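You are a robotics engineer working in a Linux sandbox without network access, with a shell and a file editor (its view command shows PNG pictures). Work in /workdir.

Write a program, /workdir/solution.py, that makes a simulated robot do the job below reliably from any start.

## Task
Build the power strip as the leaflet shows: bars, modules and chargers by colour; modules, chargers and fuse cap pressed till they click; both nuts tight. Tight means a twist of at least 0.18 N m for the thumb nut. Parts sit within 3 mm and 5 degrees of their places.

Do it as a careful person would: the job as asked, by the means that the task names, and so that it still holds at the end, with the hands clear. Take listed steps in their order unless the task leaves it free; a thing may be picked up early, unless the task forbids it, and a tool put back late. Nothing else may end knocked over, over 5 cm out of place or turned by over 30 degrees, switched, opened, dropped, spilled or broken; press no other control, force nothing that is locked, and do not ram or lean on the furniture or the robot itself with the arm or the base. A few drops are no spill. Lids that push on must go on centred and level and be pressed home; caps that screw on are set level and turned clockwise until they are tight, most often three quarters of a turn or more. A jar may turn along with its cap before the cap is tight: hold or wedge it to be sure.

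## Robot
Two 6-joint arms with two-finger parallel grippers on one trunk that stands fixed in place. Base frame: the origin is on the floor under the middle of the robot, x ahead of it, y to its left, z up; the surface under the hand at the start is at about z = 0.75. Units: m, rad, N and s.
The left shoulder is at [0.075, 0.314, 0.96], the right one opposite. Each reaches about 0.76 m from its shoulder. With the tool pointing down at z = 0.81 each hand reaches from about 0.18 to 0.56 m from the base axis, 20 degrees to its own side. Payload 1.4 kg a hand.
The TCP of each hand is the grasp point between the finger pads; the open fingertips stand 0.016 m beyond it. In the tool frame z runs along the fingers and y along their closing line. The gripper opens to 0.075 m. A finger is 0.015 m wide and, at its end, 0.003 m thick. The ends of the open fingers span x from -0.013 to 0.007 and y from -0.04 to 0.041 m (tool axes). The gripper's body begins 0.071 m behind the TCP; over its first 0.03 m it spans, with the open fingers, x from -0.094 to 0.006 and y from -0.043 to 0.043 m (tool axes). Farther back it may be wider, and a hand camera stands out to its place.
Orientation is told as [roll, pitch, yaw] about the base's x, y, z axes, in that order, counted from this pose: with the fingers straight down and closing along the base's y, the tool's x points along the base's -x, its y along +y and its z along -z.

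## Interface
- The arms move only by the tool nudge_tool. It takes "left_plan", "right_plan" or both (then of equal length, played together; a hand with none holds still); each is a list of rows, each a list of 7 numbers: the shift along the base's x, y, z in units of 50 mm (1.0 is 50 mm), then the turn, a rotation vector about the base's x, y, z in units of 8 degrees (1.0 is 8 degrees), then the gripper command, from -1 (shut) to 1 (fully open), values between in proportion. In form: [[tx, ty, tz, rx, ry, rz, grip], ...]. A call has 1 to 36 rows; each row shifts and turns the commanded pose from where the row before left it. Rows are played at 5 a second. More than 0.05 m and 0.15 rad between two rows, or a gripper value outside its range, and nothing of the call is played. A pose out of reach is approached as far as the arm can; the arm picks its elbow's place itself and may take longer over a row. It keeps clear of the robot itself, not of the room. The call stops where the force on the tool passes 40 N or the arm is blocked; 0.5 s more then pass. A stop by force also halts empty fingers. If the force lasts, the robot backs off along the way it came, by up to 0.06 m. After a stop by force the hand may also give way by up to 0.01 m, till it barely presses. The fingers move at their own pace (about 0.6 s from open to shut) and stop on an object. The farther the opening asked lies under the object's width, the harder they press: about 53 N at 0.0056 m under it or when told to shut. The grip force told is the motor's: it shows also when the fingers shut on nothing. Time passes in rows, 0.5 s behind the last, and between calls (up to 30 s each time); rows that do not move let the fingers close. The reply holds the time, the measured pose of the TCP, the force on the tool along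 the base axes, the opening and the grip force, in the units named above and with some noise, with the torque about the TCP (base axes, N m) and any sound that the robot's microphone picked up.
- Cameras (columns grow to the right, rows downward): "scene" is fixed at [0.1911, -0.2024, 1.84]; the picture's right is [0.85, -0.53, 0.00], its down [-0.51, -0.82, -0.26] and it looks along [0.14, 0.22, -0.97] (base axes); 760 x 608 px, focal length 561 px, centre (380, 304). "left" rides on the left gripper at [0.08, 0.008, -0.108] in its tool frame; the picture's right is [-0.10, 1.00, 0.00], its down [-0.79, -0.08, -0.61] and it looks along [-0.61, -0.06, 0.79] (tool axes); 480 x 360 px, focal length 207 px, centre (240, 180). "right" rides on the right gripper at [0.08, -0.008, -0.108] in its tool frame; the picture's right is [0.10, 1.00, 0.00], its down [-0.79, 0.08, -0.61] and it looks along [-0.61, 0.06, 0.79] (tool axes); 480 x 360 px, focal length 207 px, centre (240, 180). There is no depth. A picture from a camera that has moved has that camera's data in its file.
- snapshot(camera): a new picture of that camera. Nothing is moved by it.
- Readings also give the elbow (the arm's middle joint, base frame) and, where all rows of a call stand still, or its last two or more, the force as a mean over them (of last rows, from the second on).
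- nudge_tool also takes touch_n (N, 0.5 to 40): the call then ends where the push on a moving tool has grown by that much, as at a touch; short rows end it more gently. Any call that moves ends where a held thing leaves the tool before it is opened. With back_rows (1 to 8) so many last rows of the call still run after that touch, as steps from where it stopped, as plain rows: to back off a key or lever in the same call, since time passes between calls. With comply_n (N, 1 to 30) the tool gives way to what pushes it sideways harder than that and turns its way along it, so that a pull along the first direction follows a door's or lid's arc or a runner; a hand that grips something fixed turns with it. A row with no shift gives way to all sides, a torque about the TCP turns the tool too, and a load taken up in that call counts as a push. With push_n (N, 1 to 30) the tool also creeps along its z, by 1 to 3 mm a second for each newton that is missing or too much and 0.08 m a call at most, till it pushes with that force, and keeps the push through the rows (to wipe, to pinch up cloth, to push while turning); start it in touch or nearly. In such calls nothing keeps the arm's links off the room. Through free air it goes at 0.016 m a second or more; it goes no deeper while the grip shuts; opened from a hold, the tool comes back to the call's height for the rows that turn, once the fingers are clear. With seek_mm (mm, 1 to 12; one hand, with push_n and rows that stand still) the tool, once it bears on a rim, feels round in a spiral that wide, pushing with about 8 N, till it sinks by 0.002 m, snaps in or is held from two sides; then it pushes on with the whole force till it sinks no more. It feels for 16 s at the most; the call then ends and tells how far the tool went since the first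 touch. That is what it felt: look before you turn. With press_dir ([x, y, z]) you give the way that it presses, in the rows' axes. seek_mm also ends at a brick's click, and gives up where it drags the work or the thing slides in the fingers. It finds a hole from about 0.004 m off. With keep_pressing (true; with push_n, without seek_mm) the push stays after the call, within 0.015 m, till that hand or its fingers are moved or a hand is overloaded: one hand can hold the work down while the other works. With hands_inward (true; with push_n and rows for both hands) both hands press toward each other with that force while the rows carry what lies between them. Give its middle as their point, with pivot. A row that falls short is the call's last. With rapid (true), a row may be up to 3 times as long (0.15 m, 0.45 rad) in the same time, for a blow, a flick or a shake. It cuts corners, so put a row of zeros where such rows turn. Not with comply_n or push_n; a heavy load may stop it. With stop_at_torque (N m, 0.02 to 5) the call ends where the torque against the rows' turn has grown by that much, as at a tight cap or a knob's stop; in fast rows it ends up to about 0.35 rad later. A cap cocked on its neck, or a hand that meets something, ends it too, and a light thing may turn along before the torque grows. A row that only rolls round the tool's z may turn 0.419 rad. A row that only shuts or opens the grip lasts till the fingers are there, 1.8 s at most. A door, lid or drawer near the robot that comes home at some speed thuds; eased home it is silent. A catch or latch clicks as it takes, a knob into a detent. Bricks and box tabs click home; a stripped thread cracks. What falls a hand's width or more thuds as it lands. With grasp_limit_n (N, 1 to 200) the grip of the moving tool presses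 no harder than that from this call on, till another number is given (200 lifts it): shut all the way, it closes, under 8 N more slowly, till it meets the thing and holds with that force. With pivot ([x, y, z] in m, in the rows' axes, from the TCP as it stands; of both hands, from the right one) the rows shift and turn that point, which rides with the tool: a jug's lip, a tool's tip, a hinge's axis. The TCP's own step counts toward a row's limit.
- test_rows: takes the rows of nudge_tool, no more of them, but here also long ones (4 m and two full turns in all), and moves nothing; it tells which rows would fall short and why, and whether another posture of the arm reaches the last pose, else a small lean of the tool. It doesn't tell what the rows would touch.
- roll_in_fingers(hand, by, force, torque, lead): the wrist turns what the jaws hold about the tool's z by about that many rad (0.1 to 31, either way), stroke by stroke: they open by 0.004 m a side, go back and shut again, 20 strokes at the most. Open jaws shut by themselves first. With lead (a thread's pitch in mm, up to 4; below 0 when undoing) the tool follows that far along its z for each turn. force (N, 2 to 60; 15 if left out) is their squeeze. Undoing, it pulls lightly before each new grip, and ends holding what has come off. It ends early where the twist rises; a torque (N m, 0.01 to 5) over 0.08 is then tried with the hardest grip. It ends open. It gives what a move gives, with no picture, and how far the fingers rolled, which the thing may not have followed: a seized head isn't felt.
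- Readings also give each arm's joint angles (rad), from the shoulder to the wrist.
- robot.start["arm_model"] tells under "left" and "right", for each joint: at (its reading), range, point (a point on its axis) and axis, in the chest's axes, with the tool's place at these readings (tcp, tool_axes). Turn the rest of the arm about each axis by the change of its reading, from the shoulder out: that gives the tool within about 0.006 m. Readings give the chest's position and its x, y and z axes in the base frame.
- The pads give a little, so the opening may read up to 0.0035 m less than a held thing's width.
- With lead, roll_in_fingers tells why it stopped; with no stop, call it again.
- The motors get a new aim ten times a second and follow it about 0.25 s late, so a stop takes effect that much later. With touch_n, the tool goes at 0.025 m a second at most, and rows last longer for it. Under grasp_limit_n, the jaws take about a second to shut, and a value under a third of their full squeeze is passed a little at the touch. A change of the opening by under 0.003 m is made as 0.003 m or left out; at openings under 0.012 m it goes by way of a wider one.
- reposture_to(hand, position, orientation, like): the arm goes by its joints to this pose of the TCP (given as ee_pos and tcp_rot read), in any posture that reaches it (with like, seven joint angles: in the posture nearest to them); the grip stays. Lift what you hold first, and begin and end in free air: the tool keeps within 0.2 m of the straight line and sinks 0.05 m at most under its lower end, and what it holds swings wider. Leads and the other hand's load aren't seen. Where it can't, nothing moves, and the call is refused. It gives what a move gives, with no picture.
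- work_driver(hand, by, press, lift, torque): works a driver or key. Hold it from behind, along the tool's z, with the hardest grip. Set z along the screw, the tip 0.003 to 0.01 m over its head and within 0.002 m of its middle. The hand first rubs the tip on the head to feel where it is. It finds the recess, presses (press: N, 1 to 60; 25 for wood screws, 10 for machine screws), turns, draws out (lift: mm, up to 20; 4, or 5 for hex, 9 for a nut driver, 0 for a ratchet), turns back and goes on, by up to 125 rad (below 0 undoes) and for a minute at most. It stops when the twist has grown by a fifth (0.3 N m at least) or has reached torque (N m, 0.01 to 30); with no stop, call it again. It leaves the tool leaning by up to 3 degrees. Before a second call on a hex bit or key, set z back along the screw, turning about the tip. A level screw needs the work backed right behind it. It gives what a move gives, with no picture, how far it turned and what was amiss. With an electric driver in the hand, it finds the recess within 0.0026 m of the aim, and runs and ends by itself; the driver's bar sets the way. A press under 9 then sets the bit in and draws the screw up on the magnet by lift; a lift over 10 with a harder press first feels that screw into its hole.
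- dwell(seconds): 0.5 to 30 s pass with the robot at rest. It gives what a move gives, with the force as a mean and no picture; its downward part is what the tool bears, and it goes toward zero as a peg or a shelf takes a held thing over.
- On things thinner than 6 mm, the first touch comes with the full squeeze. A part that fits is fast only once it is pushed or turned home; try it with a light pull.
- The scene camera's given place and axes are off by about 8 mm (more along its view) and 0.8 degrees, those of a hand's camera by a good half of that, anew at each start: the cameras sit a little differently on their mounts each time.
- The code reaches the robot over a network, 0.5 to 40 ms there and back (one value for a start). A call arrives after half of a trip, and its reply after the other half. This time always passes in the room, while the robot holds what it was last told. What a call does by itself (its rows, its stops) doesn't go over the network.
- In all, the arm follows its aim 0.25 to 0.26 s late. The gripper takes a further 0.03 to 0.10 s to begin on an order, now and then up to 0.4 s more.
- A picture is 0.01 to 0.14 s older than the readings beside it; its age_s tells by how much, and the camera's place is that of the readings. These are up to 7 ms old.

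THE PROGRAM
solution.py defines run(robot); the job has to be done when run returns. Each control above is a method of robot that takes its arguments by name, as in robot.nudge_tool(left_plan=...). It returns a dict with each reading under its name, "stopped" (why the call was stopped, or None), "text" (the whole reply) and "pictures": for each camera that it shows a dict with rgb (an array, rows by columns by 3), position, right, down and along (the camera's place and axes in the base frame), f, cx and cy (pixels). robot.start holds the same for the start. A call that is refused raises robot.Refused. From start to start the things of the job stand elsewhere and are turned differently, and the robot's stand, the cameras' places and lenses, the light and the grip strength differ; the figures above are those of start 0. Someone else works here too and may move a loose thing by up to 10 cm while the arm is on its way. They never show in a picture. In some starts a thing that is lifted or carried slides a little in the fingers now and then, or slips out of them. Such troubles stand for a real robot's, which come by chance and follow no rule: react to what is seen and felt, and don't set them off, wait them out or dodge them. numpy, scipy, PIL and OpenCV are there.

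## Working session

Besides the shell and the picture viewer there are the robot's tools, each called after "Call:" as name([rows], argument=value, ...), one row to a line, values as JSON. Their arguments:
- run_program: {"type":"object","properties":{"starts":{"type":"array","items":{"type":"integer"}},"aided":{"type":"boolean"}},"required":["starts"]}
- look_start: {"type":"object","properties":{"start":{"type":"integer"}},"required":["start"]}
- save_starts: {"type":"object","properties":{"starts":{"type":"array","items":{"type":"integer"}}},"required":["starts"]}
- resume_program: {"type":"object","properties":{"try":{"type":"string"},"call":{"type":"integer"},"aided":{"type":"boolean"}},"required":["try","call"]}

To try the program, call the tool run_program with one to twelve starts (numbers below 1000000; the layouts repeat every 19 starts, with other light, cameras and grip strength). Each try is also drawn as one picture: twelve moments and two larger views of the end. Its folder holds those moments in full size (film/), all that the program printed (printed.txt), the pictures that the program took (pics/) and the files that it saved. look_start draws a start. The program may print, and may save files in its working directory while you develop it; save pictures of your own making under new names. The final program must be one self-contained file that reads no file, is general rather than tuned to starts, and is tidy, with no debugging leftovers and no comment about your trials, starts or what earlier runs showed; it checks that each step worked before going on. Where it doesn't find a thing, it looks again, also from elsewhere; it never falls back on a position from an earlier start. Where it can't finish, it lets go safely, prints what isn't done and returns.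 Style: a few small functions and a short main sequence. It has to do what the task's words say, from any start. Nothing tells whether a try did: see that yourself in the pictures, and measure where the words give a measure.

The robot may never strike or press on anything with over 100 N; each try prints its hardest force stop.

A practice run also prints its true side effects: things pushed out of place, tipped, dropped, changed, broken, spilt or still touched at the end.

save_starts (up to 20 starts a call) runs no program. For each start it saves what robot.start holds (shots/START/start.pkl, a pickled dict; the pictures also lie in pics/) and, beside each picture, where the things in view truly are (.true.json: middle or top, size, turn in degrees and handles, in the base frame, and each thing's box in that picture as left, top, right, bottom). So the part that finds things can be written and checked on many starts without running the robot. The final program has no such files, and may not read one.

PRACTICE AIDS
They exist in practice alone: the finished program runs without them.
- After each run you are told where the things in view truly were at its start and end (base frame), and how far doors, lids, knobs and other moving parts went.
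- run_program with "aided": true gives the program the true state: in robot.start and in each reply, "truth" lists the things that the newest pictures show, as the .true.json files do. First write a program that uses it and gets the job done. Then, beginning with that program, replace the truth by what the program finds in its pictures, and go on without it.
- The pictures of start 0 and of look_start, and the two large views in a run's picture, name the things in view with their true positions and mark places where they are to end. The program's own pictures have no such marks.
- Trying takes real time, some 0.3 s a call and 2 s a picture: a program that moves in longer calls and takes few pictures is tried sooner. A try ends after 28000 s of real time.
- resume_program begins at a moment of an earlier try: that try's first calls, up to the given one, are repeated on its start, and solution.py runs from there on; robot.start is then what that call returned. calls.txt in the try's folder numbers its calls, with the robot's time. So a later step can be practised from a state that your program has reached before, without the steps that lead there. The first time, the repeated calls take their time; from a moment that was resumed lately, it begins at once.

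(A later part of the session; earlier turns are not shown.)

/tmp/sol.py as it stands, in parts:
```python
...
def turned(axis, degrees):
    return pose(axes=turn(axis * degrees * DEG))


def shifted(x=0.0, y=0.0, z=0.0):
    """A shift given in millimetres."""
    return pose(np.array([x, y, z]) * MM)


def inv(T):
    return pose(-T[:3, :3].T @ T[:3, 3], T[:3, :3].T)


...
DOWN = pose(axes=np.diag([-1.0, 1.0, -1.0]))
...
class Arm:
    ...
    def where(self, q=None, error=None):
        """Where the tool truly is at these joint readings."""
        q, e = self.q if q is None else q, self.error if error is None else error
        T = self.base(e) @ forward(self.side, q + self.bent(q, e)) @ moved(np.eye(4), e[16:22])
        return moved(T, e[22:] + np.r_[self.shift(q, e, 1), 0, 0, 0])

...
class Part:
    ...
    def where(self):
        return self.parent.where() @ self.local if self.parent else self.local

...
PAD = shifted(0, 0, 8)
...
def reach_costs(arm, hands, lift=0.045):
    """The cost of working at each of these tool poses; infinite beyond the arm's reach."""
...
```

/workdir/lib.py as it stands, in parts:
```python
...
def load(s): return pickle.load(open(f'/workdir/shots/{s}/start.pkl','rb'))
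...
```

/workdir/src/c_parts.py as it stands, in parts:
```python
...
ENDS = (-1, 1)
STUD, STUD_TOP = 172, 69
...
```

```bash
cd /workdir && cat src/a_geo.py src/e_arm.py src/f_world.py src/c_parts.py
```

```text
import time  #D
from contextlib import contextmanager
from itertools import product, repeat

import cv2
import numpy as np
from scipy import fft
from scipy.spatial import ConvexHull
from scipy.spatial.transform import Rotation

MM, DEG = 1e-3, np.pi / 180
TABLE = 0.75
X, Y, Z = np.eye(3)


# ---------------------------------------------------------------- poses

def turn(vector):
    return cv2.Rodrigues(np.array(vector, float))[0]


def turn_vector(matrix):
    return Rotation.from_matrix(matrix).as_rotvec()


def pose(place=(0, 0, 0), axes=np.eye(3)):
    T = np.eye(4)
    T[:3, :3], T[:3, 3] = axes, place
    return T


def turned(axis, degrees):
    return pose(axes=turn(axis * degrees * DEG))


def shifted(x=0.0, y=0.0, z=0.0):
    """A shift given in millimetres."""
    return pose(np.array([x, y, z]) * MM)


def inv(T):
    return pose(-T[:3, :3].T @ T[:3, 3], T[:3, :3].T)


def apply(T, points):
    return points @ T[:3, :3].T + T[:3, 3]


def moved(T, step):
    """T shifted by step[:3] and turned about its own origin by step[3:], along the parent's axes."""
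    return pose(T[:3, 3] + step[:3], turn(step[3:]) @ T[:3, :3] if len(step) > 3 else T[:3, :3])


def many_moved(T, steps):
    poses = np.tile(T, (len(steps), 1, 1))
    poses[:, :3, 3] += steps[:, :3]
    poses[:, :3, :3] = Rotation.from_rotvec(steps[:, 3:]).as_matrix() @ T[:3, :3]
    return poses


def gap(T, origin):
    """The step that moves origin to T."""
    return np.r_[T[:3, 3] - origin[:3, 3], turn_vector(T[:3, :3] @ origin[:3, :3].T)]


def size(v):
    return np.linalg.norm(v, axis=-1)


def unit(v):
    return v / np.maximum(size(v), 1e-12)[..., None]


def heading(v):
    return np.arctan2(v[1], v[0]) / DEG


def cross_matrix(v):
    return np.array([[0, -v[2], v[1]], [v[2], 0, -v[0]], [-v[1], v[0], 0]])


def carried(origin, place):
    """How a step of a frame at origin moves a frame at place that rides on it."""
    matrix = np.eye(6)
    matrix[:3, 3:] = cross_matrix(origin[:3, 3] - place[:3, 3])
    return matrix


def both(axes):
    return np.kron(np.eye(2), axes)


def doubt(mm, degrees):
    """Standard deviations of a pose."""
    return np.r_[np.ones(3) * mm * MM, np.ones(3) * degrees * DEG]


# ---------------------------------------------------------------- arms

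DOWN = pose(axes=np.diag([-1.0, 1.0, -1.0]))
UPPER_ARM, FOREARM, ELBOW_BEND, WRIST = 0.264, np.hypot(0.245, 0.06), np.arctan2(0.06, 0.245), 0.074
WRIST_TO_TOOL = np.array([0.044, 0, 0.1663])
JOINT_LOW, JOINT_HIGH = np.array([[-2.0, -1.0, 0.45, -1.535, -1.535, -2.059], [2.0, 2.059, 2.75, 1.535, 1.535, 2.059]])
FRICTION, STIFFNESS = np.array([0.13, 0.35, 0.3, 0.25, 0.25, 0.27]) * DEG, np.array([80, 80, 80, 10, 10, 10])
OPEN = 0.075


def forward(side, q):
    """Tool pose for the joint angles, which all count about the base's positive axes when the tool hangs down."""
    elbow, pitch = q[1] + q[2] - ELBOW_BEND, q[1] + q[2] + q[3] - np.pi
    out = 0.02 + UPPER_ARM * np.sin(q[1]) + FOREARM * np.sin(elbow) - WRIST * np.sin(pitch)
    up = UPPER_ARM * np.cos(q[1]) + FOREARM * np.cos(elbow) - WRIST * np.cos(pitch)
    axes = turn(Z * q[0]) @ turn(Y * pitch) @ turn(X * q[4]) @ turn(Z * q[5]) @ DOWN[:3, :3]
    return pose(axes @ WRIST_TO_TOOL + [0.06 + out * np.cos(q[0]), 0.3 * side + out * np.sin(q[0]), 0.96 + up], axes)


def backward(side, T):
    """Joint angles for one or many tool poses; beyond its reach the arm comes out stretched."""
    wrist = T[..., :3, 3] - T[..., :3, :3] @ WRIST_TO_TOOL - [0.06, 0.3 * side, 0.96]
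    heading = np.arctan2(wrist[..., 1], wrist[..., 0])
    cos, sin, axes = np.cos(heading)[..., None], np.sin(heading)[..., None], T[..., :3, :3] @ DOWN[:3, :3]
    ahead, left = cos * axes[..., 0, :] + sin * axes[..., 1, :], cos * axes[..., 1, :] - sin * axes[..., 0, :]
    pitch = np.arctan2(ahead[..., 2], axes[..., 2, 2])
    out, up = size(wrist[..., :2]) - 0.02 + WRIST * np.sin(pitch), wrist[..., 2] + WRIST * np.cos(pitch)
    bend = np.arccos(np.clip((out ** 2 + up ** 2 - UPPER_ARM ** 2 - FOREARM ** 2) / (2 * UPPER_ARM * FOREARM), -1, 0.996))
    shoulder = np.arctan2(out, up) - np.arctan2(FOREARM * np.sin(bend), UPPER_ARM + FOREARM * np.cos(bend))
    return np.stack([heading, shoulder, bend + ELBOW_BEND, pitch - shoulder - bend - ELBOW_BEND + np.pi,
                     np.arcsin(np.clip(-left[..., 2], -1, 1)), np.arctan2(left[..., 0], left[..., 1])], -1)


def joint_room(q):
    return np.minimum(q - JOINT_LOW, JOINT_HIGH - q).min(-1)


def hand_pose(place, yaw=0.0, pitch=0.0, roll=0.0):
    """Fingers down, then pitched so that they point away from the camera's side, then turned; in degrees."""
    return pose(place) @ turned(Z, yaw) @ turned(X, roll) @ turned(Y, -pitch) @ DOWN


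class Arm:
    """An arm's readings, and its estimated errors: of its base, joint zeros, sag, play and tool, and a passing rest."""
    ERRORS = np.r_[doubt((3, 5, 6), 0.6), np.array([0.6, 0.8, 0.8, 3.5, 1.5, 1.8, 0.5, 0.5, 0.5, 0.05]) * DEG,
                   doubt((0.7, 0.7, 2), 0.3), doubt(0.9, 0.2)]

    def __init__(self, name, start):
        self.name, self.side = name, 1 if name == "left" else -1
        self.error, self.play, self.q, self.slot = np.zeros(len(self.ERRORS)), 0.0, np.zeros(6), None
        self.read(start)
        picture = start["pictures"][name]
        axes = Rotation.from_matrix(np.c_[picture["right"], picture["down"], picture["along"]]).as_matrix()
        self.mount = inv(self.reading) @ pose(picture["position"], axes)
        self.aim, self.trim, self.opening, self.held, self.held_width = self.reading, np.zeros(6), OPEN, None, 0.0

    def read(self, reply):
        axes = Rotation.from_euler("xyz", reply[self.name + "_tcp_rot"]).as_matrix()
        self.reading = pose(reply[self.name + "_ee_pos"], axes) @ DOWN
        q = backward(self.side, self.reading)
        self.play, self.q = np.clip(self.play + (q[0] - self.q[0]) / (0.15 * DEG), -1, 1), q
        self.width = reply[self.name + "_gripper_width"]
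        self.force = np.array(reply.get(self.name + "_mean force", reply[self.name + "_ft_force"]))

    def bent(self, q, e):
        """How far the joints truly stand from their readings."""
        q1, q2, q3, q4 = np.moveaxis(q[..., 1:5], -1, 0)
        return e[6:12] + np.stack(np.broadcast_arrays(-(0.12 * DEG + e[15]) * self.play, DEG + e[12] * (np.sin(q1) - 0.7), 0,
                                                      (0.7 * DEG + e[13]) * np.sin(q1 + q2 + q3), -(0.9 * DEG + e[14]) * np.sin(q4), 0), -1)

    def base(self, e):
        foot = pose([0.06, 0.3 * self.side, 0.92])
        return moved(foot, np.r_[0, 0, 0, e[3:6] - Y * 1.2 * DEG]) @ inv(foot)

    def shift(self, q, e, sense):
        """The shift that offsets most of the wrist's error; it fades as the elbow straightens."""
        full = e[:3] + X * 0.21 * e[9]
        out = full[0] * np.cos(q[..., 0]) + full[1] * np.sin(q[..., 0])
        most = 0.017 * (q[..., 2] - ELBOW_BEND - sense * np.sign(out) * 4 * DEG)
        return full * np.clip(most / (np.abs(out) + 1e-9), 0, 1)[..., None]

    def where(self, q=None, error=None):
        """Where the tool truly is at these joint readings."""
        q, e = self.q if q is None else q, self.error if error is None else error
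        T = self.base(e) @ forward(self.side, q + self.bent(q, e)) @ moved(np.eye(4), e[16:22])
        return moved(T, e[22:] + np.r_[self.shift(q, e, 1), 0, 0, 0])

    def joints_for(self, poses):
        """The joint readings at which the tool truly has this pose, or each of these."""
        e, poses = self.error, np.array(poses)
        poses[..., :3, 3] -= e[22:25]
        poses[..., :3, :3] = turn(-e[25:]) @ poses[..., :3, :3]
        poses = inv(self.base(e)) @ poses @ inv(moved(np.eye(4), e[16:22]))
        poses[..., :3, 3] -= self.shift(backward(self.side, poses), e, -1)
        q = backward(self.side, poses)
        return q - self.bent(q - self.bent(q, e), e)

    def strain(self, wrench):
        """How far the soft joints must be aimed ahead for the tool to exert this force and torque."""
        return np.array([gap(forward(self.side, self.q + 1e-5 * e), forward(self.side, self.q)) for e in np.eye(6)]) / 1e-5 @ wrench / STIFFNESS

    def slopes(self, count):
        slopes, here = np.zeros((6, count)), self.where()
        nudged = np.array([self.where(error=self.error + 1e-5 * e) for e in np.eye(len(self.error))])
        spins = nudged[:, :3, :3] @ here[:3, :3].T
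        slopes[:, self.slot] = np.c_[nudged[:, :3, 3] - here[:3, 3], spins[:, [2, 0, 1], [1, 2, 0]]].T / 1e-5
        return slopes

    def absorb(self, step):
        self.error = self.error + step

    def hand(self):
        """The gripper's shapes in the tool's frame."""
        return [(PALM, np.eye(4))] + [(FINGERS[side], pose(Y * side * self.width / 2)) for side in ENDS]


def finger_edges(view, width, mount):
    counts = (size(np.diff(FINGER_OUTLINE, axis=0)) / MM).astype(int) + 2
    pairs = list(zip(FINGER_OUTLINE, FINGER_OUTLINE[1:], counts))
    points = np.vstack([a + (b - a) * (np.arange(n)[:, None] + 0.5) / n for a, b, n in pairs]) + Y * width / 2
    tangents = np.vstack([np.tile(b - a, (n, 1)) for a, b, n in pairs])
    points, tangents = np.vstack([points, points * [1, -1, 1]]), np.vstack([-tangents, tangents * [1, -1, 1]])
    across = unit(np.cross(apply(inv(mount), points), tangents @ mount[:3, :3])[:, :2])
    return Edges(view, points, across, np.tile([0.5, 0, 0], (len(points), 1)))


def fit_mount(shots, told):
    """The camera's true place on the hand, from pictures of the fingers at several openings, and how well it fits."""
    spread = doubt(6, 0.5)
    draws = np.random.default_rng(2).normal(size=(4000, 6)) * doubt(6, 0.01)
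    poses = np.linalg.inv(many_moved(told, draws))
    mount = inv(poses[np.argmax(sum(finger_edges(view, width, told).scores(poses, 3.0) for view, width in shots))])
    for reach in (6, 5, 4, 3, 2, 2, 1.5, 1.5):
        found = [finger_edges(view, width, mount).offsets(inv(mount), reach) for view, width in shots]
        offset, weight, slope = map(np.concatenate, zip(*found))
        slope = -slope @ both(mount[:3, :3].T) @ carried(mount, np.eye(4))
        weight = 3 * weight / (1 + (3 * offset / reach) ** 2)
        mount = moved(mount, np.linalg.solve(slope.T @ (slope * weight[:, None]) + np.diag(spread ** -2),
                                             slope.T @ (weight * offset) + gap(told, mount) / spread ** 2))
    return mount, np.mean((weight > 0) & (np.abs(offset) < 0.8))


# ---------------------------------------------------------------- what is known

SEEN = 0.5


class Part:
    """A thing, with its pose on its parent: the table (None), the chassis or an arm."""

    def __init__(self, name):
        self.name, self.kind, self.shape = name, name.split()[-1], SHAPES[name]
        self.parent, self.local, self.slot, self.measured_in = None, np.eye(4), None, None
        self.long, self.home, self.failed = self.shape.high[0] > 0.06, None, []

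    def where(self):
        return self.parent.where() @ self.local if self.parent else self.local

    def slopes(self, count):
        above = self.parent.where() if self.parent else np.eye(4)
        slopes = carried(above, self.where()) @ self.parent.slopes(count) if self.parent else np.zeros((6, count))
        slopes[:, self.slot] = both(above[:3, :3])
        return slopes

    def absorb(self, step):
        self.local = moved(self.local, step)


class World:
    """A Kalman filter over the errors of both arms and the poses of all parts."""

    def __init__(self, start):
        self.cov, self.parts = np.zeros((0, 0)), []
        self.arms = [self.enrol(Arm(name, start), Arm.ERRORS) for name in ("left", "right")]

    def enrol(self, item, spread):
        item.slot = len(self.cov) + np.arange(len(spread))
        self.cov = np.pad(self.cov, (0, len(spread)))
        self.cov[item.slot, item.slot] = spread ** 2
        return item

    def add(self, name):
        return self.enrol(Part(name), np.zeros(6))

    def loosen(self, item, spread, keep=1.0):
        """Makes a part's pose, or an arm's passing error, less certain."""
        slot = item.slot[-6:]
        self.cov[slot] *= keep
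        self.cov[:, slot] *= keep
        self.cov[slot, slot] += spread ** 2

    def put(self, part, parent, local, spread):
        self.forget(part)
        self.parts.append(part)
        part.parent, part.local = parent, local
        self.loosen(part, spread, keep=0)

    def forget(self, part):
        self.parts = [other for other in self.parts if other is not part]

    def relative(self, part, frame, offset=np.eye(4)):
        """A part's pose seen from a frame (an arm, a part or the table), and its slopes over the filter's state."""
        origin, T, slopes = frame.where() if frame else np.eye(4), part.where(), part.slopes(len(self.cov))
        if frame:
            slopes = slopes - carried(origin, T) @ frame.slopes(len(self.cov))
        return inv(origin @ offset) @ T, both((origin @ offset)[:3, :3].T) @ slopes

    def attach(self, part, parent, spread):
        change = np.eye(len(self.cov))
        part.local, change[part.slot] = self.relative(part, parent)
        part.parent, part.measured_in, self.cov = parent, None, change @ self.cov @ change.T
        self.loosen(part, spread)

    def correct(self, slopes, information, pull):
        gain = self.cov @ slopes.T @ np.linalg.inv(np.eye(6) + information @ slopes @ self.cov @ slopes.T)
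        self.cov = self.cov - gain @ information @ slopes @ self.cov
        self.cov = (self.cov + self.cov.T) / 2
        for item in self.arms + self.parts:
            item.absorb((gain @ pull)[item.slot])

    def expect(self, part, local, spread):
        """Takes in that a part must lie near this pose on its parent."""
        self.correct(np.eye(len(self.cov))[part.slot], np.diag(spread ** -2), gap(local, part.local) / spread ** 2)

    def read(self, reply):
        for arm in self.arms:
            before, force = arm.reading, arm.force
            arm.read(reply)
            way = size(gap(arm.reading, before) * [1, 1, 1, 0.2, 0.2, 0.2]) + abs(arm.force[2] - force[2]) * MM
            keep = np.exp(-way / 0.08)
            arm.error[-6:] *= keep
            self.loosen(arm, Arm.ERRORS[-6:] * np.sqrt(1 - keep ** 2 + min(way / (5 * MM), 0.3)), keep)

    def saved(self):
        return self.cov.copy(), [arm.error.copy() for arm in self.arms], [(p, p.parent, p.local) for p in self.parts]

    def restore(self, saved):
        self.cov, self.parts = saved[0].copy(), [part for part, _, _ in saved[2]]
        for arm, error in zip(self.arms, saved[1]):
            arm.error = error.copy()
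        for part, parent, local in saved[2]:
            part.parent, part.local = parent, local

    def postures(self):
        return [(arm.reading, arm.q, arm.play, arm.width) for arm in self.arms]

    def recall(self, postures):
        """Sets the arms as they stood at another moment, to use a picture from then."""
        for arm, posture in zip(self.arms, postures):
            arm.reading, arm.q, arm.play, arm.width = posture
            arm.error[-6:] = 0
            self.loosen(arm, Arm.ERRORS[-6:], keep=0)

    @contextmanager
    def looking_back(self):
        now = self.postures()
        yield
        self.recall(now)

    def hint(self, arm, part, T, spread):
        """Takes in that a part shows near T as reckoned by this arm."""
        local, slopes = self.relative(part, arm)
        self.correct(slopes, np.diag(spread ** -2), gap(inv(arm.where()) @ T, local) / spread ** 2)

    def scene(self, camera, without=None):
        """All shapes with their poses in a camera's frame."""
        hands = [(shape, arm.where() @ T) for arm in self.arms for shape, T in arm.hand()]
        return [(shape, inv(camera) @ T) for shape, T in hands + [(p.shape, p.where()) for p in self.parts if p is not without]]

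    def see(self, arm, view, part, slips=()):
        """Updates a part from a picture and gives the share of its edges found; None where it is out of sight.

        Slips are further doubts about its pose, taken on only where they fit the picture clearly better."""
        T, slopes = self.relative(part, arm, arm.mount)
        others = self.scene(arm.where() @ arm.mount, part)
        edges = visible_edges(view, part.shape, T, others)
        if len(edges.points) < min(len(part.shape.points) / 30, 60):
            return None
        spread, own = slopes @ self.cov @ slopes.T, slopes[:, part.slot]
        floor = np.diag(doubt(0.12, 0.04) ** 2) + np.outer(*[np.r_[unit(T[:3, 3]), 0, 0, 0] * 0.03 * MM / size(part.shape.high)] * 2)
        _, share, evidence = fit_shape(view, part.shape, T, spread + floor, others)
        taken = np.zeros(6)
        for slip in slips:
            if share < 0.85:
                _, other, found = fit_shape(view, part.shape, T, spread + floor + own * slip ** 2 @ own.T, others)
                if other > share + 0.08:
                    share, evidence, taken = other, found, slip
        if share >= SEEN and (part.measured_in is not arm or taken.any()):
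            part.measured_in = arm if part.parent is arm else part.measured_in
            self.loosen(part, taken)
            soften = np.linalg.inv(np.eye(6) + evidence[0] @ floor)
            self.correct(slopes, soften @ evidence[0], soften @ evidence[1])
        note("see", arm.name, part.name, len(edges.points), round(share, 2), taken.any(), gap(self.relative(part, arm, arm.mount)[0], T))  #D
        return share


COLOURS = {
    "slate": (0.43, 0.44, 0.45), "black": (0.24, 0.24, 0.25), "hole": (0.05, 0.05, 0.05), "grey": (0.60, 0.61, 0.63),
    "silver": (0.95, 0.96, 0.97), "white": (1.05, 1.05, 1.05), "brown": (0.50, 0.33, 0.23), "green": (0.28, 0.60, 0.35),
    "blue": (0.26, 0.43, 0.79), "red": (0.86, 0.29, 0.26), "tan": (0.66, 0.46, 0.29), "brass": (0.64, 0.53, 0.26),
    "orange": (1.06, 0.62, 0.30), "yellow": (0.91, 0.73, 0.22), "chrome": (0.7, 0.7, 0.7), "paper": (0.8, 0.8, 0.76)}
BARS = {"brown": -19, "green": 0, "blue": 19}
BAYS = {"black": -125, "grey": -75, "white": -25, "red": 25, "blue": 75, "green": 125}
CHARGERS = ("white", "red", "blue")
ENDS = (-1, 1)
STUD, STUD_TOP = 172, 69


def chassis_solids():
    solids = [prism(oblong(390, 74), 2, 8, "slate")]
    for end in ENDS:
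        solids += [prism(oblong(43.5, 57.5), 8, 28, "black", (end * 168.2, 0)),
                   prism(disc(5.1, 12), 28, STUD_TOP, "chrome", (end * STUD, 0))]
    for colour, y in BARS.items():
        solids.append(decal(oblong(200, 6.2), 8, colour, (0, y)))
        solids += [prism(oblong(12, 3), 8, 19, colour, (end * 135.3, y + side * 3.8)) for end in ENDS for side in ENDS]
    return solids


def bar_solids(colour):
    return [prism(oblong(289, 3), -9, 9, "brass", radius=1), prism(oblong(220, 3.2), -5.4, 5.4, colour)]


def deck_solids():
    solids = [prism(oblong(380, 56, 4), 0, 5, "tan")]
    for end in ENDS:
        solids += [decal(disc(6.2, 12), 5, "hole", (end * STUD, 0)), prism(oblong(299, 2), 5, 9, "tan", (0, end * 23.5)),
                   prism(oblong(2, 45), 5, 9, "tan", (end * 148.5, 0))]
    solids += [prism(oblong(5, 45), 5, 9, "tan", (x, 0)) for x in range(-100, 101, 50)]
    return solids + [decal(oblong(42.5, 42.5), 5, colour, (x, 0)) for colour, x in BAYS.items()]


def module_solids(colour):
    labels = [decal(oblong(15, 4.4), 28, "grey", (0, 16.1 * end)) for end in ENDS]
    tops = {"black": [prism(disc(13.6), 28, 32, "black"), decal(disc(7.4, 12), 32, "hole"), *labels],
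            "grey": [prism(oblong(15.6, 23.7), 28, 30.5, "red")],
            "green": [decal(oblong(4.6, 12.4), 28, "hole", (8 * end, 0)) for end in ENDS]}
    slots = [decal(oblong(7, 2.4), 28, "hole", (0, 6.35 * end)) for end in ENDS]
    body = [prism(oblong(44, 44), 0, 8, colour, radius=0.5), prism(oblong(40, 40, 3), 8, 28, colour, radius=0.5)]
    return body + tops.get(colour, slots)


def plate_solids():
    solids = [prism(oblong(8.7, 41.3), 0, 4, "silver", (x, 0)) for x in range(-100, 101, 50)]
    for end in ENDS:
        outline = [p for p in oblong(380, 58, 4) if p[0] * end > 0] + [(end * 145.65, side * 29) for side in ENDS]
        solids += [prism(outline, 0, 4, "silver"), decal(disc(6.2, 12), 4, "slate", (end * STUD, 0)),
                   prism(oblong(291.3, 8.35), 0, 4, "silver", (0, end * 24.825))]
    return solids


def nut_solids():
    return [prism(disc(28.8, 8), 3.3, 17, "black"), decal(disc(6.2, 12), 17, "hole"), prism(disc(8, 12), 0, 3.3, "brass")]


def charger_solids(colour):
    blades = [prism(oblong(6.3, 1.5), -16, 0, "chrome", (0, 6.35 * end)) for end in ENDS]
    return [prism(oblong(22, 33, 3), 0, 44, colour, radius=0.7), decal(oblong(5, 12.5), 44, "hole"), *blades]


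def holder_solids(length, width, height, holes):
    tabs = [prism(oblong(12, 14), 0, 2, "grey", (end * (length / 2 + 6), 0)) for end in ENDS]
    return [prism(oblong(length, width, 4), 0, height, "grey"), *tabs] + [decal(disc(17), height, "black", (x, 0)) for x in holes]


def finger_solids(side):
    rings = [[(x, side * y, z) for x in xy[:2] for y in xy[2:]] for z, *xy in FINGER_LEVELS]
    return [(np.array(a + b), "black", 0) for a, b in zip(rings, rings[1:])]


# Levels of a finger: z, then x of its far and near edge, then y of its inner and outer face.
FINGER_LEVELS = np.array([(-69, -72, 5, 4, 25.3), (-51.3, -65, 6.9, 3.3, 23.8), (-12.1, -29, 6.5, 0.9, 7.6), (15, -4.2, 6.3, 0.2, 2.7)])
SHAPES = {name: Shape(solids) for name, solids in {
    "chassis": chassis_solids(), "deck": deck_solids(), "face plate": plate_solids(),
    **{colour + " bar": bar_solids(colour) for colour in BARS},
    **{colour + " module": module_solids(colour) for colour in BAYS},
    **{colour + " charger": charger_solids(colour) for colour in CHARGERS},
    "end block": [prism(oblong(34, 56, 4), 0, 20, "orange", radius=0.7), decal(disc(6.2, 12), 20, "hole")],
    "thumb nut": nut_solids(),
    "fuse": [prism(disc(6, 12), 6, 26, "paper"), prism(disc(6.3, 12), 0, 6, "chrome"), prism(disc(6.3, 12), 26, 32, "chrome")],
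    "fuse cap": [prism(disc(21, 24), 0, 24, "yellow", radius=0.5)],
    "leaflet": [prism(oblong(200 - x, 428), 1.73 * x, 1.73 * x + 26, "paper", (100 + x / 2, 0)) for x in range(0, 170, 15)],
    "leaflet foot": [prism(oblong(3, 428), 0, 3, "grey", (x, 0)) for x in (-4, 4)],
    "fuse holder": holder_solids(30, 26, 12, []), "charger holder": holder_solids(174, 40, 18, [-58, 0, 58])}.items()}
FINGERS = {side: Shape(finger_solids(side)) for side in ENDS}
PALM = Shape([prism(oblong(100, 90), -125, -66, "black", (-44, 0))])
FINGER_OUTLINE = np.array([(-44.8, 2.1, -29.1), (-16.7, 0.2, 1.2), (-4.2, 0.2, 15.05), (6.05, 0.33, 15), (6.3, 2.73, 14.95),
                           (6.5, 7.63, -12.2), (6.9, 23.75, -51.4), (4.1, 25.3, -66.5)]) * MM
```

```bash
cd /workdir && cat exp/e12.py; cat build.py; cat lg; cat ed.py; cat src/j_survey.py
```

```text
STRICT=True
def run(robot):
  robot = Spy(robot); rig, = revive(robot, _STATE); w = rig.world
  for p in rig.kit + rig.world.parts: p.__dict__.setdefault("failed", [])
  w.loosen(rig.chassis, doubt((0,0,.1),0)); rig.chassis.local[2,3] += .002
  for a in w.arms: w.cov[a.slot[2], a.slot[2]] += .002 ** 2
  for p in w.parts:
      if p.parent is None and p is not rig.chassis: w.loosen(p, doubt((0,0,1),0)); p.local[2,3] += .001
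      if p.kind == 'nut': w.expect(p, pose(p.local[:3,3]) @ turned(Z, heading(p.local[:3,0])), doubt(50, (.2,.2,50)))
  try:
    part = max([p for p in rig.kit if p.name == 'thumb nut'], key=lambda p: p.where()[1, 3]); S = seats(part, 1)
    arm, grasp, i = cheapest_way(w, part, Grasps(part), [rig.chassis.where() @ s for s in S], []); seat = S[i]
    pick(rig, arm, part, *grasp)
    while np.isfinite(reach_costs(arm, holding_at(rig, part, seat @ turned(Z, 10), Z * 0))): seat = seat @ turned(Z, 5)
    travel(rig, arm, holding_at(rig, part, seat, Z * 35 * MM)); note('q', arm.q[:5] / DEG, arm.q[5] / DEG)
    for h in (25, 18, 16, 16):
        look(rig, arm, part, rig.chassis); rig.reach(arm, holding_at(rig, part, seat, Z * h * MM), .7 * MM); note('off', offset(rig, part, seat))
    keep('over', rig, part, arm, seat); told(part); told(rig.chassis)
    for k in [*range(16), 0]:
        aside = 0.4 * MM * np.sqrt(k) * np.array([np.cos(2.4 * k), np.sin(2.4 * k)])
        rig.follow(arm, arm.joints_for([holding_at(rig, part, seat, [*aside, l * MM]) for l in (18, 18, 15, 12, 10, 8)]), learn=np.array([.4, .4, 0, 0, 0, .4]))
        note('hop', offset(rig, part, seat), arm.force)
        if offset(rig, part, seat)[2] < 9.5 * MM: break
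    look(rig, arm); told(part)
    for a in range(20, 181, 20):
        rig.line(arm, holding_at(rig, part, seat @ turned(Z, -a), Z * offset(rig, part, seat)[2]), press=3, learn=0); note('turn', a, offset(rig, part, seat), arm.force)
    look(rig, arm); told(part)
    for pull in (1, 2, 3):
        rig.follow(arm, [arm.q], press=-pull, learn=0); note('pull', offset(rig, part, seat), arm.force)
    look(rig, arm); told(part)
  except Exception as e:
    import traceback; note(traceback.format_exc()); print('EXC', repr(e)[:200])
#!/usr/bin/env python3
# build.py [main-file] [--final] [-o out]
import sys,glob,re
args=[a for a in sys.argv[1:] if not a.startswith('-')]
files=sorted(glob.glob('/workdir/src/[a-y]_*.py'))
body=''.join(open(f).read() for f in files)
main=open(args[0] if args else '/workdir/src/z_main.py').read()
if '--final' in sys.argv:
    out=''.join(l for l in (body+main).splitlines(True) if not l.rstrip().endswith('#D'))
else:
    st=[a[8:] for a in sys.argv if a.startswith('--state=')]
    import base64,zlib
    out=body+open('/workdir/src/dbg.py').read()+'import zlib\n_STATE=%s\n'%('zlib.decompress(base64.b64decode(%r))'%base64.b64encode(zlib.compress(open(glob.glob(st[0])[0],'rb').read())) if st else None)+main
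open(args[1] if len(args)>1 else '/workdir/solution.py','w').write(out)
#!/bin/bash
# lg run-prefix [grep -v pattern]
cat /workdir/runs/$1*/log.txt | sed -n '/KEEP.*stock/,$p;' | grep -q . && S="/KEEP.*stock/,\$p" || S="p"
sed -n "$S" /workdir/runs/$1*/log.txt | grep -v -E "${2:-^see|shot}" | sed -E "s/'size': \[[^]]*\], //; s/, 'foot_top_z': \[[^]]*\]//; s/'centre': //; s/ +/ /g; s/, 'press_dir': \[[^]]*\]//" | cut -c1-${3:-330}
def sub(f,a,b,n=1):
    f='/workdir/src/'+[x for x in __import__('os').listdir('/workdir/src') if x.startswith(f)][0]
    s=open(f).read(); assert a in s,(f,a); open(f,'w').write(s.replace(a,b) if n==0 else s.replace(a,b,n))
def between(f,a,z,b):
    f='/workdir/src/'+[x for x in __import__('os').listdir('/workdir/src') if x.startswith(f)][0]
    s=open(f).read(); i=s.index(a); j=s.index(z,i) if z else len(s); open(f,'w').write(s[:i]+b+s[j:])
# ---------------------------------------------------------------- looking around

# Where the left hand looks from (x, y, z, yaw, pitch); the right hand mirrors it.
LOOKOUTS = [(0.29, 0.46, 0.93, 0, -6), (0.43, 0.46, 0.93, 10, 6), (0.55, 0.42, 0.93, 10, 20), (0.53, 0.22, 0.93, 0, 14),
            (0.41, 0.29, 0.93, 0, 0), (0.29, 0.26, 0.93, 0, -6), (0.32, 0.08, 0.94, 0, -4), (0.46, 0.08, 0.94, -10, 10)]
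PARKED = (0.26, 0.48, 0.95, 20, 0)
KIT = ["deck", "face plate", "red module", "blue module", "green module", "black module", "grey module",
       "end block", "end block", "brown bar", "green bar", "blue bar", "fuse cap", "leaflet", "thumb nut", "thumb nut",
       "white module", "red charger", "blue charger", "charger holder", "fuse holder", "fuse", "white charger"]


def lookout(arm, x, y, z, yaw, pitch):
    return hand_pose([x, arm.side * y, z], arm.side * yaw, pitch)


def find_chassis(rig, arm, views):
    """Finds the chassis in one arm's views, which also measures that arm's errors."""
    world, chassis = rig.world, rig.chassis
    for view in views[::-1]:
        before = world.saved()
        for _, T in likely_poses(world, [view], chassis.shape, *usual_rests(chassis))[:1]:
            if chassis not in world.parts:
                world.put(chassis, None, T, doubt((50, 50, 0.1), (0.02, 0.02, 20)))
            world.hint(arm, chassis, T, doubt(7, 4))
            if (world.see(arm, view, chassis) or 0) > 0.55 and agreement(world, [v for v in views if v is not view], chassis, 9) > 0.6:
                return True
        world.restore(before)
    return False


def survey(rig, arm):
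    """Looks over one half of the table, and measures the hand camera's place and the arm's errors on the way."""
    views = []
    for place, opening in zip(LOOKOUTS, [OPEN, 0.055, 0.035, 0.015] * 2):
        arm.opening = opening
        rig.swing(arm, lookout(arm, *place), rest=2)
        views.append((rig.view(arm), arm.width))
    arm.mount, views = fit_mount(views, arm.mount)[0], [view for view, _ in views]
    with rig.world.looking_back():
        if not find_chassis(rig, arm, views):
            raise Trouble("the chassis was not found")
    x, y = rig.chassis.where()[:2, 3]
    for ahead, aside, *rest in ((-0.03, 0.10, 0.88, -80, 10), (-0.05, 0.02, 0.90, -130, 5), (-0.03, 0.12, 0.88, 45, 5)):
        T = lookout(arm, min(x + ahead, 0.47), max(y * arm.side + aside, 0.06), *rest)
        if joint_room(arm.joints_for(T)) > 0:
            rig.swing(arm, T, rest=2)
            views.append(rig.view(arm))
            rig.world.see(arm, views[-1], rig.chassis)
    rig.swing(arm, lookout(arm, *PARKED))
    return views


def holder_guesses(world):
    """Where the chargers' holder may be, to judge by those that stand in it."""
    standing = [part.where() for part in world.parts if part.kind == "charger" and part.where()[2, 2] > 0.9]
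    return [pose([*T[:2, 3], TABLE]) @ turned(Z, heading(T[:3, 0])) @ shifted(x) for T in standing for x in (-58, 0, 58)]


def identify(rig, views, part, region=True):
    """Finds a part of the kit, resting in one of its usual ways, in the views."""
    world = rig.world
    with world.looking_back():
        if part.name == "leaflet":
            return find_leaflet(world, views, part)
        if part.name == "fuse" and part.home is None:
            for holder in [other for other in world.parts if other.name == "fuse holder"]:
                world.put(part, holder, shifted(z=3), doubt(0.3, 1))
            return part in world.parts
        if part.name == "charger holder" and settle_on(world, views, part, holder_guesses(world), lying_doubt(part, 4, 15)):
            return True
        return discover(world, views, part, usual_rests(part), beside(rig.chassis) & region)


def take_stock(rig):
    for arm in rig.arms:
        rig.swing(arm, lookout(arm, *PARKED))
    views = [view for arm in rig.arms for view in survey(rig, arm)]
    kit = [rig.world.add(name) for name in KIT]
    for part in kit * 2:
        if part not in rig.world.parts:
            identify(rig, views, part)
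    rig.spots = [part.where()[:2, 3] for part in rig.world.parts if part.kind in ("module", "block")]
    return kit
```

```bash
cd /workdir && cat t18.py | head -50; cat lay.py | head -30; python3 lay.py | cut -c1-200 | head -24; cat runs/024_start40/printed.txt | head; tail -5 runs/024_start40/calls.txt | cut -c1-300
```

```text
from t11 import *
import glob,sys
WAY=[]
S.note=lambda *a:WAY.append(a)
FITS.update(deck=(28,),module=(33,),block=(33,),plate=(53,),nut=(57,),fuse=(52,),cap=(61,),charger=(61,))
def stops_for(w,part,spots):
    if part.long: return []
    rests=[r for r in usual_rests(part) if part.kind!='charger' or r[2,2]<.5]
    T=np.array([pose([*s,0])@turned(Z,y)@r for s in spots for y in range(0,90 if part.kind=='module' else 360,15) for r in rests])
    return list(T[Relief(w,[part]).room(T,part.shape.points[::3],4)>-MM])
def cw(*a):
    try: return cheapest_way(*a)
    except Trouble: return None
def desc(arm,h):
    return 'lean%d roll%d q6=%d'%(np.arccos(-h[2,2])/DEG,np.arcsin(h[2,1])/DEG,arm.joints_for(h)[5]/DEG)
def one(f):
    out=[]
    w,views,tr=pickle.load(open(f,'rb')); ch=w.parts[0]; out.append('L%d'%(int(f[-6:-4])%19))
    for p in w.parts: p.shape=SHAPES[p.name]
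    fh=[p for p in w.parts if p.name=='fuse holder']
    if fh: w.put(w.add('fuse'),None,fh[0].where()@shifted(z=3),doubt(1,1))
    spots=[p.where()[:2,3] for p in w.parts if p.kind in('module','block')]
    order=["brown bar", "green bar", "blue bar", "deck", *[c + " module" for c in BAYS], "end block", "end block", "face plate",'thumb nut','thumb nut','fuse','fuse cap']+[c+' charger' for c in (CHARGERS if ch.where()[1,0]<0 else CHARGERS[::-1])]
    for i,name in enumerate(order):
        ps=sorted([p for p in w.parts if p.name==name and p.parent is None],key=lambda p:-p.where()[1,3])
        if not ps: out.append('  missing '+name); continue
        part=ps[0]; end=0
        if part.kind in('block','nut'): end=np.sign(ch.where()[1,0])*(1 if order[i-1]!=name else -1)
        Se=seats(part,end); t=time.time(); G=Grasps(part); goals=[ch.where()@s for s in Se]
        st=stops_for(w,part,spots+[part.where()[:2,3]]) if part.kind!='fuse' else []
        if part.kind=='bar' and abs(part.where()[2,2])<.5:
            G=Grasps(part,[a*np.sign(part.where()[1,0]) for a in (40,80)]); goals=[pose((.33,0,.9))@turned(Z,heading(part.where()[:3,0]))@turned(X,45)]
        WAY.clear(); way=cw(w,part,G,goals,st); cost=way and WAY[0][2]
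        if way:
            pl=[part.where(),*goals,*st]; at=0; s=''
            for a,g,e in WAY[0][3]:
                arm=w.arms[a]; s+=' | %s w%d %s %s -> %s'%(arm.name[0],G.widths[g]*1e3,(G.held[g]@PAD)[:3,3]*1e3,desc(arm,pl[at]@(G.held if at else G.taken)[g]),desc(arm,pl[e]@G.held[g])); at=e
            if cost>10 or (part.long and cost>5.5): out.append('  %s %.1f %s (%.0fs)'%(name,cost,s,time.time()-t))
        else: h=part.where()@G.taken; ok=np.isfinite([reach_costs(a,h,.015) for a in w.arms]).any(0); R=Relief(w,[part]); out.append('  NONE %s %s reach %d bulk %s'%(name,part.where()[:3,3]*1e3,ok.sum(),R.room(h[ok],BULK_POINTS,7).max()*1e3 if ok.any() else 0))
        part.parent,part.local=ch,Se[0]
    return '\n'.join(out)
from multiprocessing import Pool
fs=[f for f in sorted(glob.glob('/tmp/w_*.pkl')) if len(sys.argv)==1 or str(int(f[-6:-4])%19) in sys.argv]
for o in Pool(2).imap(one,fs): print(o,flush=True)
from lib import *
ab={'strip chassis':'CH','brown bus bar':'bBr','green bus bar':'bG','blue bus bar':'bBl','module deck':'DK','face plate':'PL','end block':'EB','thumb nut':'N','cartridge fuse':'F','fuse cap':'CAP'}
for s in range(19):
    out=[]
    for t in truth(s):
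        n=t['name']; n=ab.get(n, ('m' if 'module' in n else 'c' if 'charger' in n else '?')+n[:2])
        c=t['centre']; out.append(f"{n}({c[0]*100:.0f},{c[1]*100:.0f}"+(f",{t['yaw']:.0f}" if n[0] in 'bCDP' and n!='CAP' else '')+')')
    print(s,' '.join(out))
0 CH(39,12,-87) bBr(58,30,-89) bG(53,31,-87) bBl(46,31,-87) DK(52,-8,-87) PL(28,11,-86) EB(28,-13) EB(31,-35) mfu(31,49) mla(32,39) mwh(22,50) mre(40,38) mbl(25,42) mus(32,57) N(26,-28) N(29,-23)
1 CH(54,-3,-87) bBr(65,16,-87) bG(68,16,-87) bBl(61,16,-87) DK(67,-19,-91) PL(40,-3,-84) EB(42,-28) EB(66,-44) mfu(44,31) mla(48,24) mwh(45,37) mre(55,25) mbl(38,21) mus(53,39) N(57,-32) N(46,-52)
2 CH(39,-3,-87) bBr(50,16,-87) bG(53,16,-87) bBl(46,16,-87) DK(54,-20,-94) PL(25,-8,-82) EB(36,-26) EB(33,-45) F(40,31) mfu(25,27) mla(31,27) mwh(23,37) mre(40,23) mbl(25,18) mus(41,47) N(30,-37)
3 CH(44,2,-87) bBr(55,21,-87) bG(61,21,-87) bBl(51,21,-87) DK(57,-18,-87) PL(30,1,-85) EB(32,-41) EB(48,-29) mfu(37,39) mla(37,27) mwh(28,40) mre(44,29) mbl(30,26) mus(45,50) N(35,-25) N(34,-30)
4 CH(38,12,-88) bBr(50,31,-87) bG(53,31,-87) bBl(46,31,-87) DK(56,-4,-86) PL(28,11,-84) EB(26,-12) EB(32,-20) F(40,46) mfu(32,44) mla(32,37) mwh(22,55) mre(40,37) mbl(25,39) mus(47,63) N(44,-17)
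5 CH(54,-8,-87) bBr(65,11,-87) bG(68,11,-87) bBl(61,11,-87) DK(67,-25,-88) PL(42,-8,-87) EB(40,-36) EB(40,-43) F(55,26) mfu(50,29) mla(47,18) mwh(40,28) mre(55,16) mbl(40,19) mus(40,36) N(66,-52)
6 CH(44,2,-87) bBr(55,21,-87) bG(61,21,-89) bBl(51,21,-87) DK(56,-14,-83) PL(32,2,-87) EB(45,-48) EB(30,-22) F(45,36) mfu(36,34) mla(39,26) mwh(34,43) mre(45,28) mbl(29,27) mus(31,51) N(53,-38)
7 CH(33,6,95) bBr(45,26,-87) bG(51,27,-84) bBl(41,26,-87) DK(47,-13,-90) PL(20,6,-84) EB(41,-40) EB(33,-44) F(35,41) mfu(28,43) mla(29,34) mre(35,30) mus(42,46) N(38,-22) CAP(28,52) cwh(26,-41)
8 CH(43,-9,-88) bBr(55,11,-87) bG(58,11,-87) bBl(51,11,-87) DK(57,-28,-87) PL(33,-12,-87) EB(34,-37) EB(34,-49) mfu(46,34) mla(37,17) mwh(31,25) mre(44,19) mbl(31,12) mus(26,36) N(66,-35) N(50,-55)
9 CH(48,4,-87) bBr(60,21,-87) bG(64,21,-87) bBl(56,21,-87) DK(62,-19,-91) PL(37,2,-87) EB(38,-22) EB(37,-40) F(50,36) mfu(39,36) mla(42,29) mwh(44,43) mre(50,31) mbl(36,27) mus(57,50) N(54,-28)
10 CH(49,12,-87) bBr(60,31,-87) bG(68,27,-99) bBl(56,31,-87) DK(62,-8,-90) PL(37,11,-86) EB(39,-13) EB(39,-35) F(50,46) mfu(44,49) mla(41,40) mwh(34,46) mre(51,40) mbl(34,38) mus(33,59) N(46,-11)
11 CH(49,-3,-87) bBr(68,11,-88) bG(63,16,-80) bBl(56,16,-87) DK(62,-27,-84) PL(35,-3,-84) EB(37,-29) EB(42,-55) F(50,31) mfu(44,33) mla(40,23) mwh(34,32) mre(49,21) mbl(34,21) mus(50,44) N(53,-32)
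12 CH(38,-2,-86) bBr(50,16,-87) bG(55,17,-88) bBl(46,16,-87) DK(53,-27,-79) PL(26,-4,-82) EB(30,-27) EB(41,-51) F(40,31) mfu(34,31) mla(32,23) mwh(23,32) mre(40,23) mbl(25,22) mus(28,41) N(30,-34)
13 CH(39,-3,-87) bBr(50,16,-87) bG(58,12,-95) bBl(46,16,-87) DK(51,-23,-89) PL(28,-3,-88) EB(27,-35) EB(33,-43) F(40,31) mfu(32,34) mla(32,24) mwh(22,30) mre(40,22) mbl(25,22) mus(25,40) N(43,-39)
14 CH(44,-8,-87) bBr(55,11,-87) bG(60,9,-95) bBl(51,11,-87) DK(58,-28,-89) PL(31,-13,-86) EB(33,-42) EB(32,-55) mfu(31,23) mla(38,21) mwh(29,32) mre(45,18) mbl(30,12) mus(42,34) N(52,-56) N(43,-55)
15 CH(38,4,-85) bBr(50,21,-87) bG(54,21,-94) bBl(46,21,-87) DK(52,-15,-93) PL(27,2,-87) EB(29,-28) EB(29,-40) F(40,36) mfu(33,35) mla(34,28) mwh(24,35) mre(41,30) mbl(25,25) mus(42,44) N(41,-45)
16 CH(48,5,-87) bBr(60,26,-87) bG(63,26,-87) bBl(56,26,-87) DK(62,-13,-87) PL(37,6,-87) EB(37,-32) EB(37,-17) F(50,41) mfu(40,39) mla(43,30) mwh(32,41) mre(50,32) mbl(32,34) mus(41,49) N(62,-38)
17 CH(39,-8,-87) bBr(50,11,-87) bG(56,8,-94) bBl(46,11,-87) DK(52,-29,-87) PL(25,-9,-84) EB(28,-41) EB(28,-54) mfu(44,31) mla(33,18) mwh(22,31) mre(40,18) mbl(25,19) mus(25,38) N(72,-22) N(45,-56)
18 CH(54,-3,-87) bBr(65,16,-87) bG(71,19,-82) bBl(61,16,-87) DK(66,-23,-93) PL(41,-7,-86) EB(40,-33) EB(41,-46) F(55,31) mfu(51,36) mla(40,24) mwh(37,32) mre(54,22) mbl(38,17) mus(52,46) N(57,-33)
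606 757.8 s snapshot
607 759.3 s nudge_tool
608 760.2 s nudge_tool
609 761.2 s nudge_tool
610 761.2 s snapshot
```

```bash
cd /workdir && export OMP_NUM_THREADS=1 OPENBLAS_NUM_THREADS=1 && cat t11.py | head -20; cat > t26.py <<'E'
from t11 import *
import glob
for f in sorted(glob.glob('/tmp/w_*.pkl')):
    w,views,tr=pickle.load(open(f,'rb')); ch=w.parts[0]; s='L%d'%(int(f[-6:-4])%19)
    for end in ENDS:
        N=ch.where()@shifted(end*STUD,0,57)
        keys=[(y,p) for y in np.arange(22.5,360,45) for p in range(-20,46,5)]
        G=np.array([shifted(z=12)@turned(Z,y)@turned(Y,-p)@DOWN@inv(PAD) for y,p in keys])
        s+='  (%d,%d)'%tuple(N[:2,3]*100)
        for span in (90,135,180):
            H=np.array([N@turned(Z,-a) for a in np.arange(0,span+1,15)])[:,None]@G
            c=np.array([reach_costs(a,H,.01).mean(0) for a in w.arms]); a,g=np.unravel_index(c.argmin(),c.shape)
            s+=' %d:%s p%d %.1f'%(span,'lr'[a],keys[g][1],c.min())
    print(s)
E
python3 t26.py
```

```text
from lib import *
import sys,time
S=sol(); globals().update({k:v for k,v in vars(S).items() if not k.startswith('__') and k not in('shot',)})
def replay(run):
    sh=shots(run); s=int(run.split('start')[1])%19
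    w=World(load(s)); views=[]
    for d in sh:
        arm=w.arms[d['arm']=='right']
        views.append(View(d['pic'],arm,[(a['reading'],a['q'],a['play'],a['width']) for a in d['arms']]))
    for k,arm in enumerate(w.arms):
        arm.mount,share=fit_mount([(v,v.postures[k][3]) for v in views if v.arm is arm and v.postures[k][3]>.01],sh[0]['arms'][k]['mount'])
    T={}
    for d in sh:
        for t in d['truth']: T[(t['name'],tuple(np.round(t['centre'],2)))]=t
    return w,views,list(T.values())
def show(im): return (np.clip(im[...,:3]@np.linalg.inv(OPPONENT).T*.85,0,1)*255).astype(np.uint8)[::-1,::-1]
if __name__=='__main__':
  for run in sys.argv[1:]:
    w,views,tr=replay(run)
    print(run,tr[0]['centre'],tr[0]['yaw'])
L0  (37,29) 90:l p0 0.0 135:l p0 0.0 180:l p0 0.1  (39,-4) 90:r p0 0.0 135:r p0 0.0 180:r p0 0.1
L1  (53,14) 90:l p10 0.1 135:l p10 0.2 180:l p10 0.2  (55,-19) 90:r p15 0.3 135:r p15 0.3 180:r p10 0.7
L3  (42,19) 90:l p0 0.0 135:l p0 0.1 180:l p0 0.1  (44,-14) 90:r p0 0.0 135:r p0 0.1 180:r p0 0.1
L7  (34,-11) 90:r p0 0.0 135:r p0 0.1 180:r p0 0.1  (32,23) 90:l p0 0.0 135:l p0 0.1 180:l p0 0.1
L5  (54,9) 90:l p20 0.5 135:l p-20 inf 180:l p-20 inf  (56,-25) 90:r p10 0.2 135:r p10 0.2 180:r p10 0.3
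L6  (41,19) 90:l p0 0.0 135:l p0 0.1 180:l p0 0.1  (44,-14) 90:r p0 0.0 135:r p0 0.1 180:r p0 0.1
L8  (41,8) 90:l p0 0.0 135:l p0 0.1 180:l p0 0.1  (42,-26) 90:r p0 0.0 135:r p0 0.0 180:r p0 0.1
L9  (47,20) 90:l p0 0.0 135:l p0 0.1 180:l p0 0.1  (48,-13) 90:r p0 0.0 135:r p0 0.1 180:r p0 0.1
L10  (48,29) 90:l p0 0.0 135:l p0 0.0 180:l p0 0.1  (49,-5) 90:r p10 0.2 135:r p10 0.3 180:r p10 0.3
L11  (47,14) 90:l p5 0.1 135:l p5 0.1 180:l p5 0.1  (49,-19) 90:r p0 0.0 135:r p0 0.1 180:r p0 0.1
L14  (42,9) 90:l p0 0.0 135:l p0 0.1 180:l p0 0.1  (44,-24) 90:r p0 0.0 135:r p0 0.0 180:r p0 0.1
L17  (37,9) 90:l p0 0.0 135:l p0 0.0 180:l p0 0.1  (39,-24) 90:r p0 0.0 135:r p0 0.0 180:r p0 0.1
L18  (53,14) 90:l p10 0.1 135:l p10 0.2 180:l p10 0.2  (55,-19) 90:r p15 0.3 135:r p15 0.4 180:r p10 0.9
L2  (37,14) 90:l p0 0.0 135:l p0 0.1 180:l p0 0.1  (39,-19) 90:r p0 0.0 135:r p0 0.0 180:r p0 0.1
```

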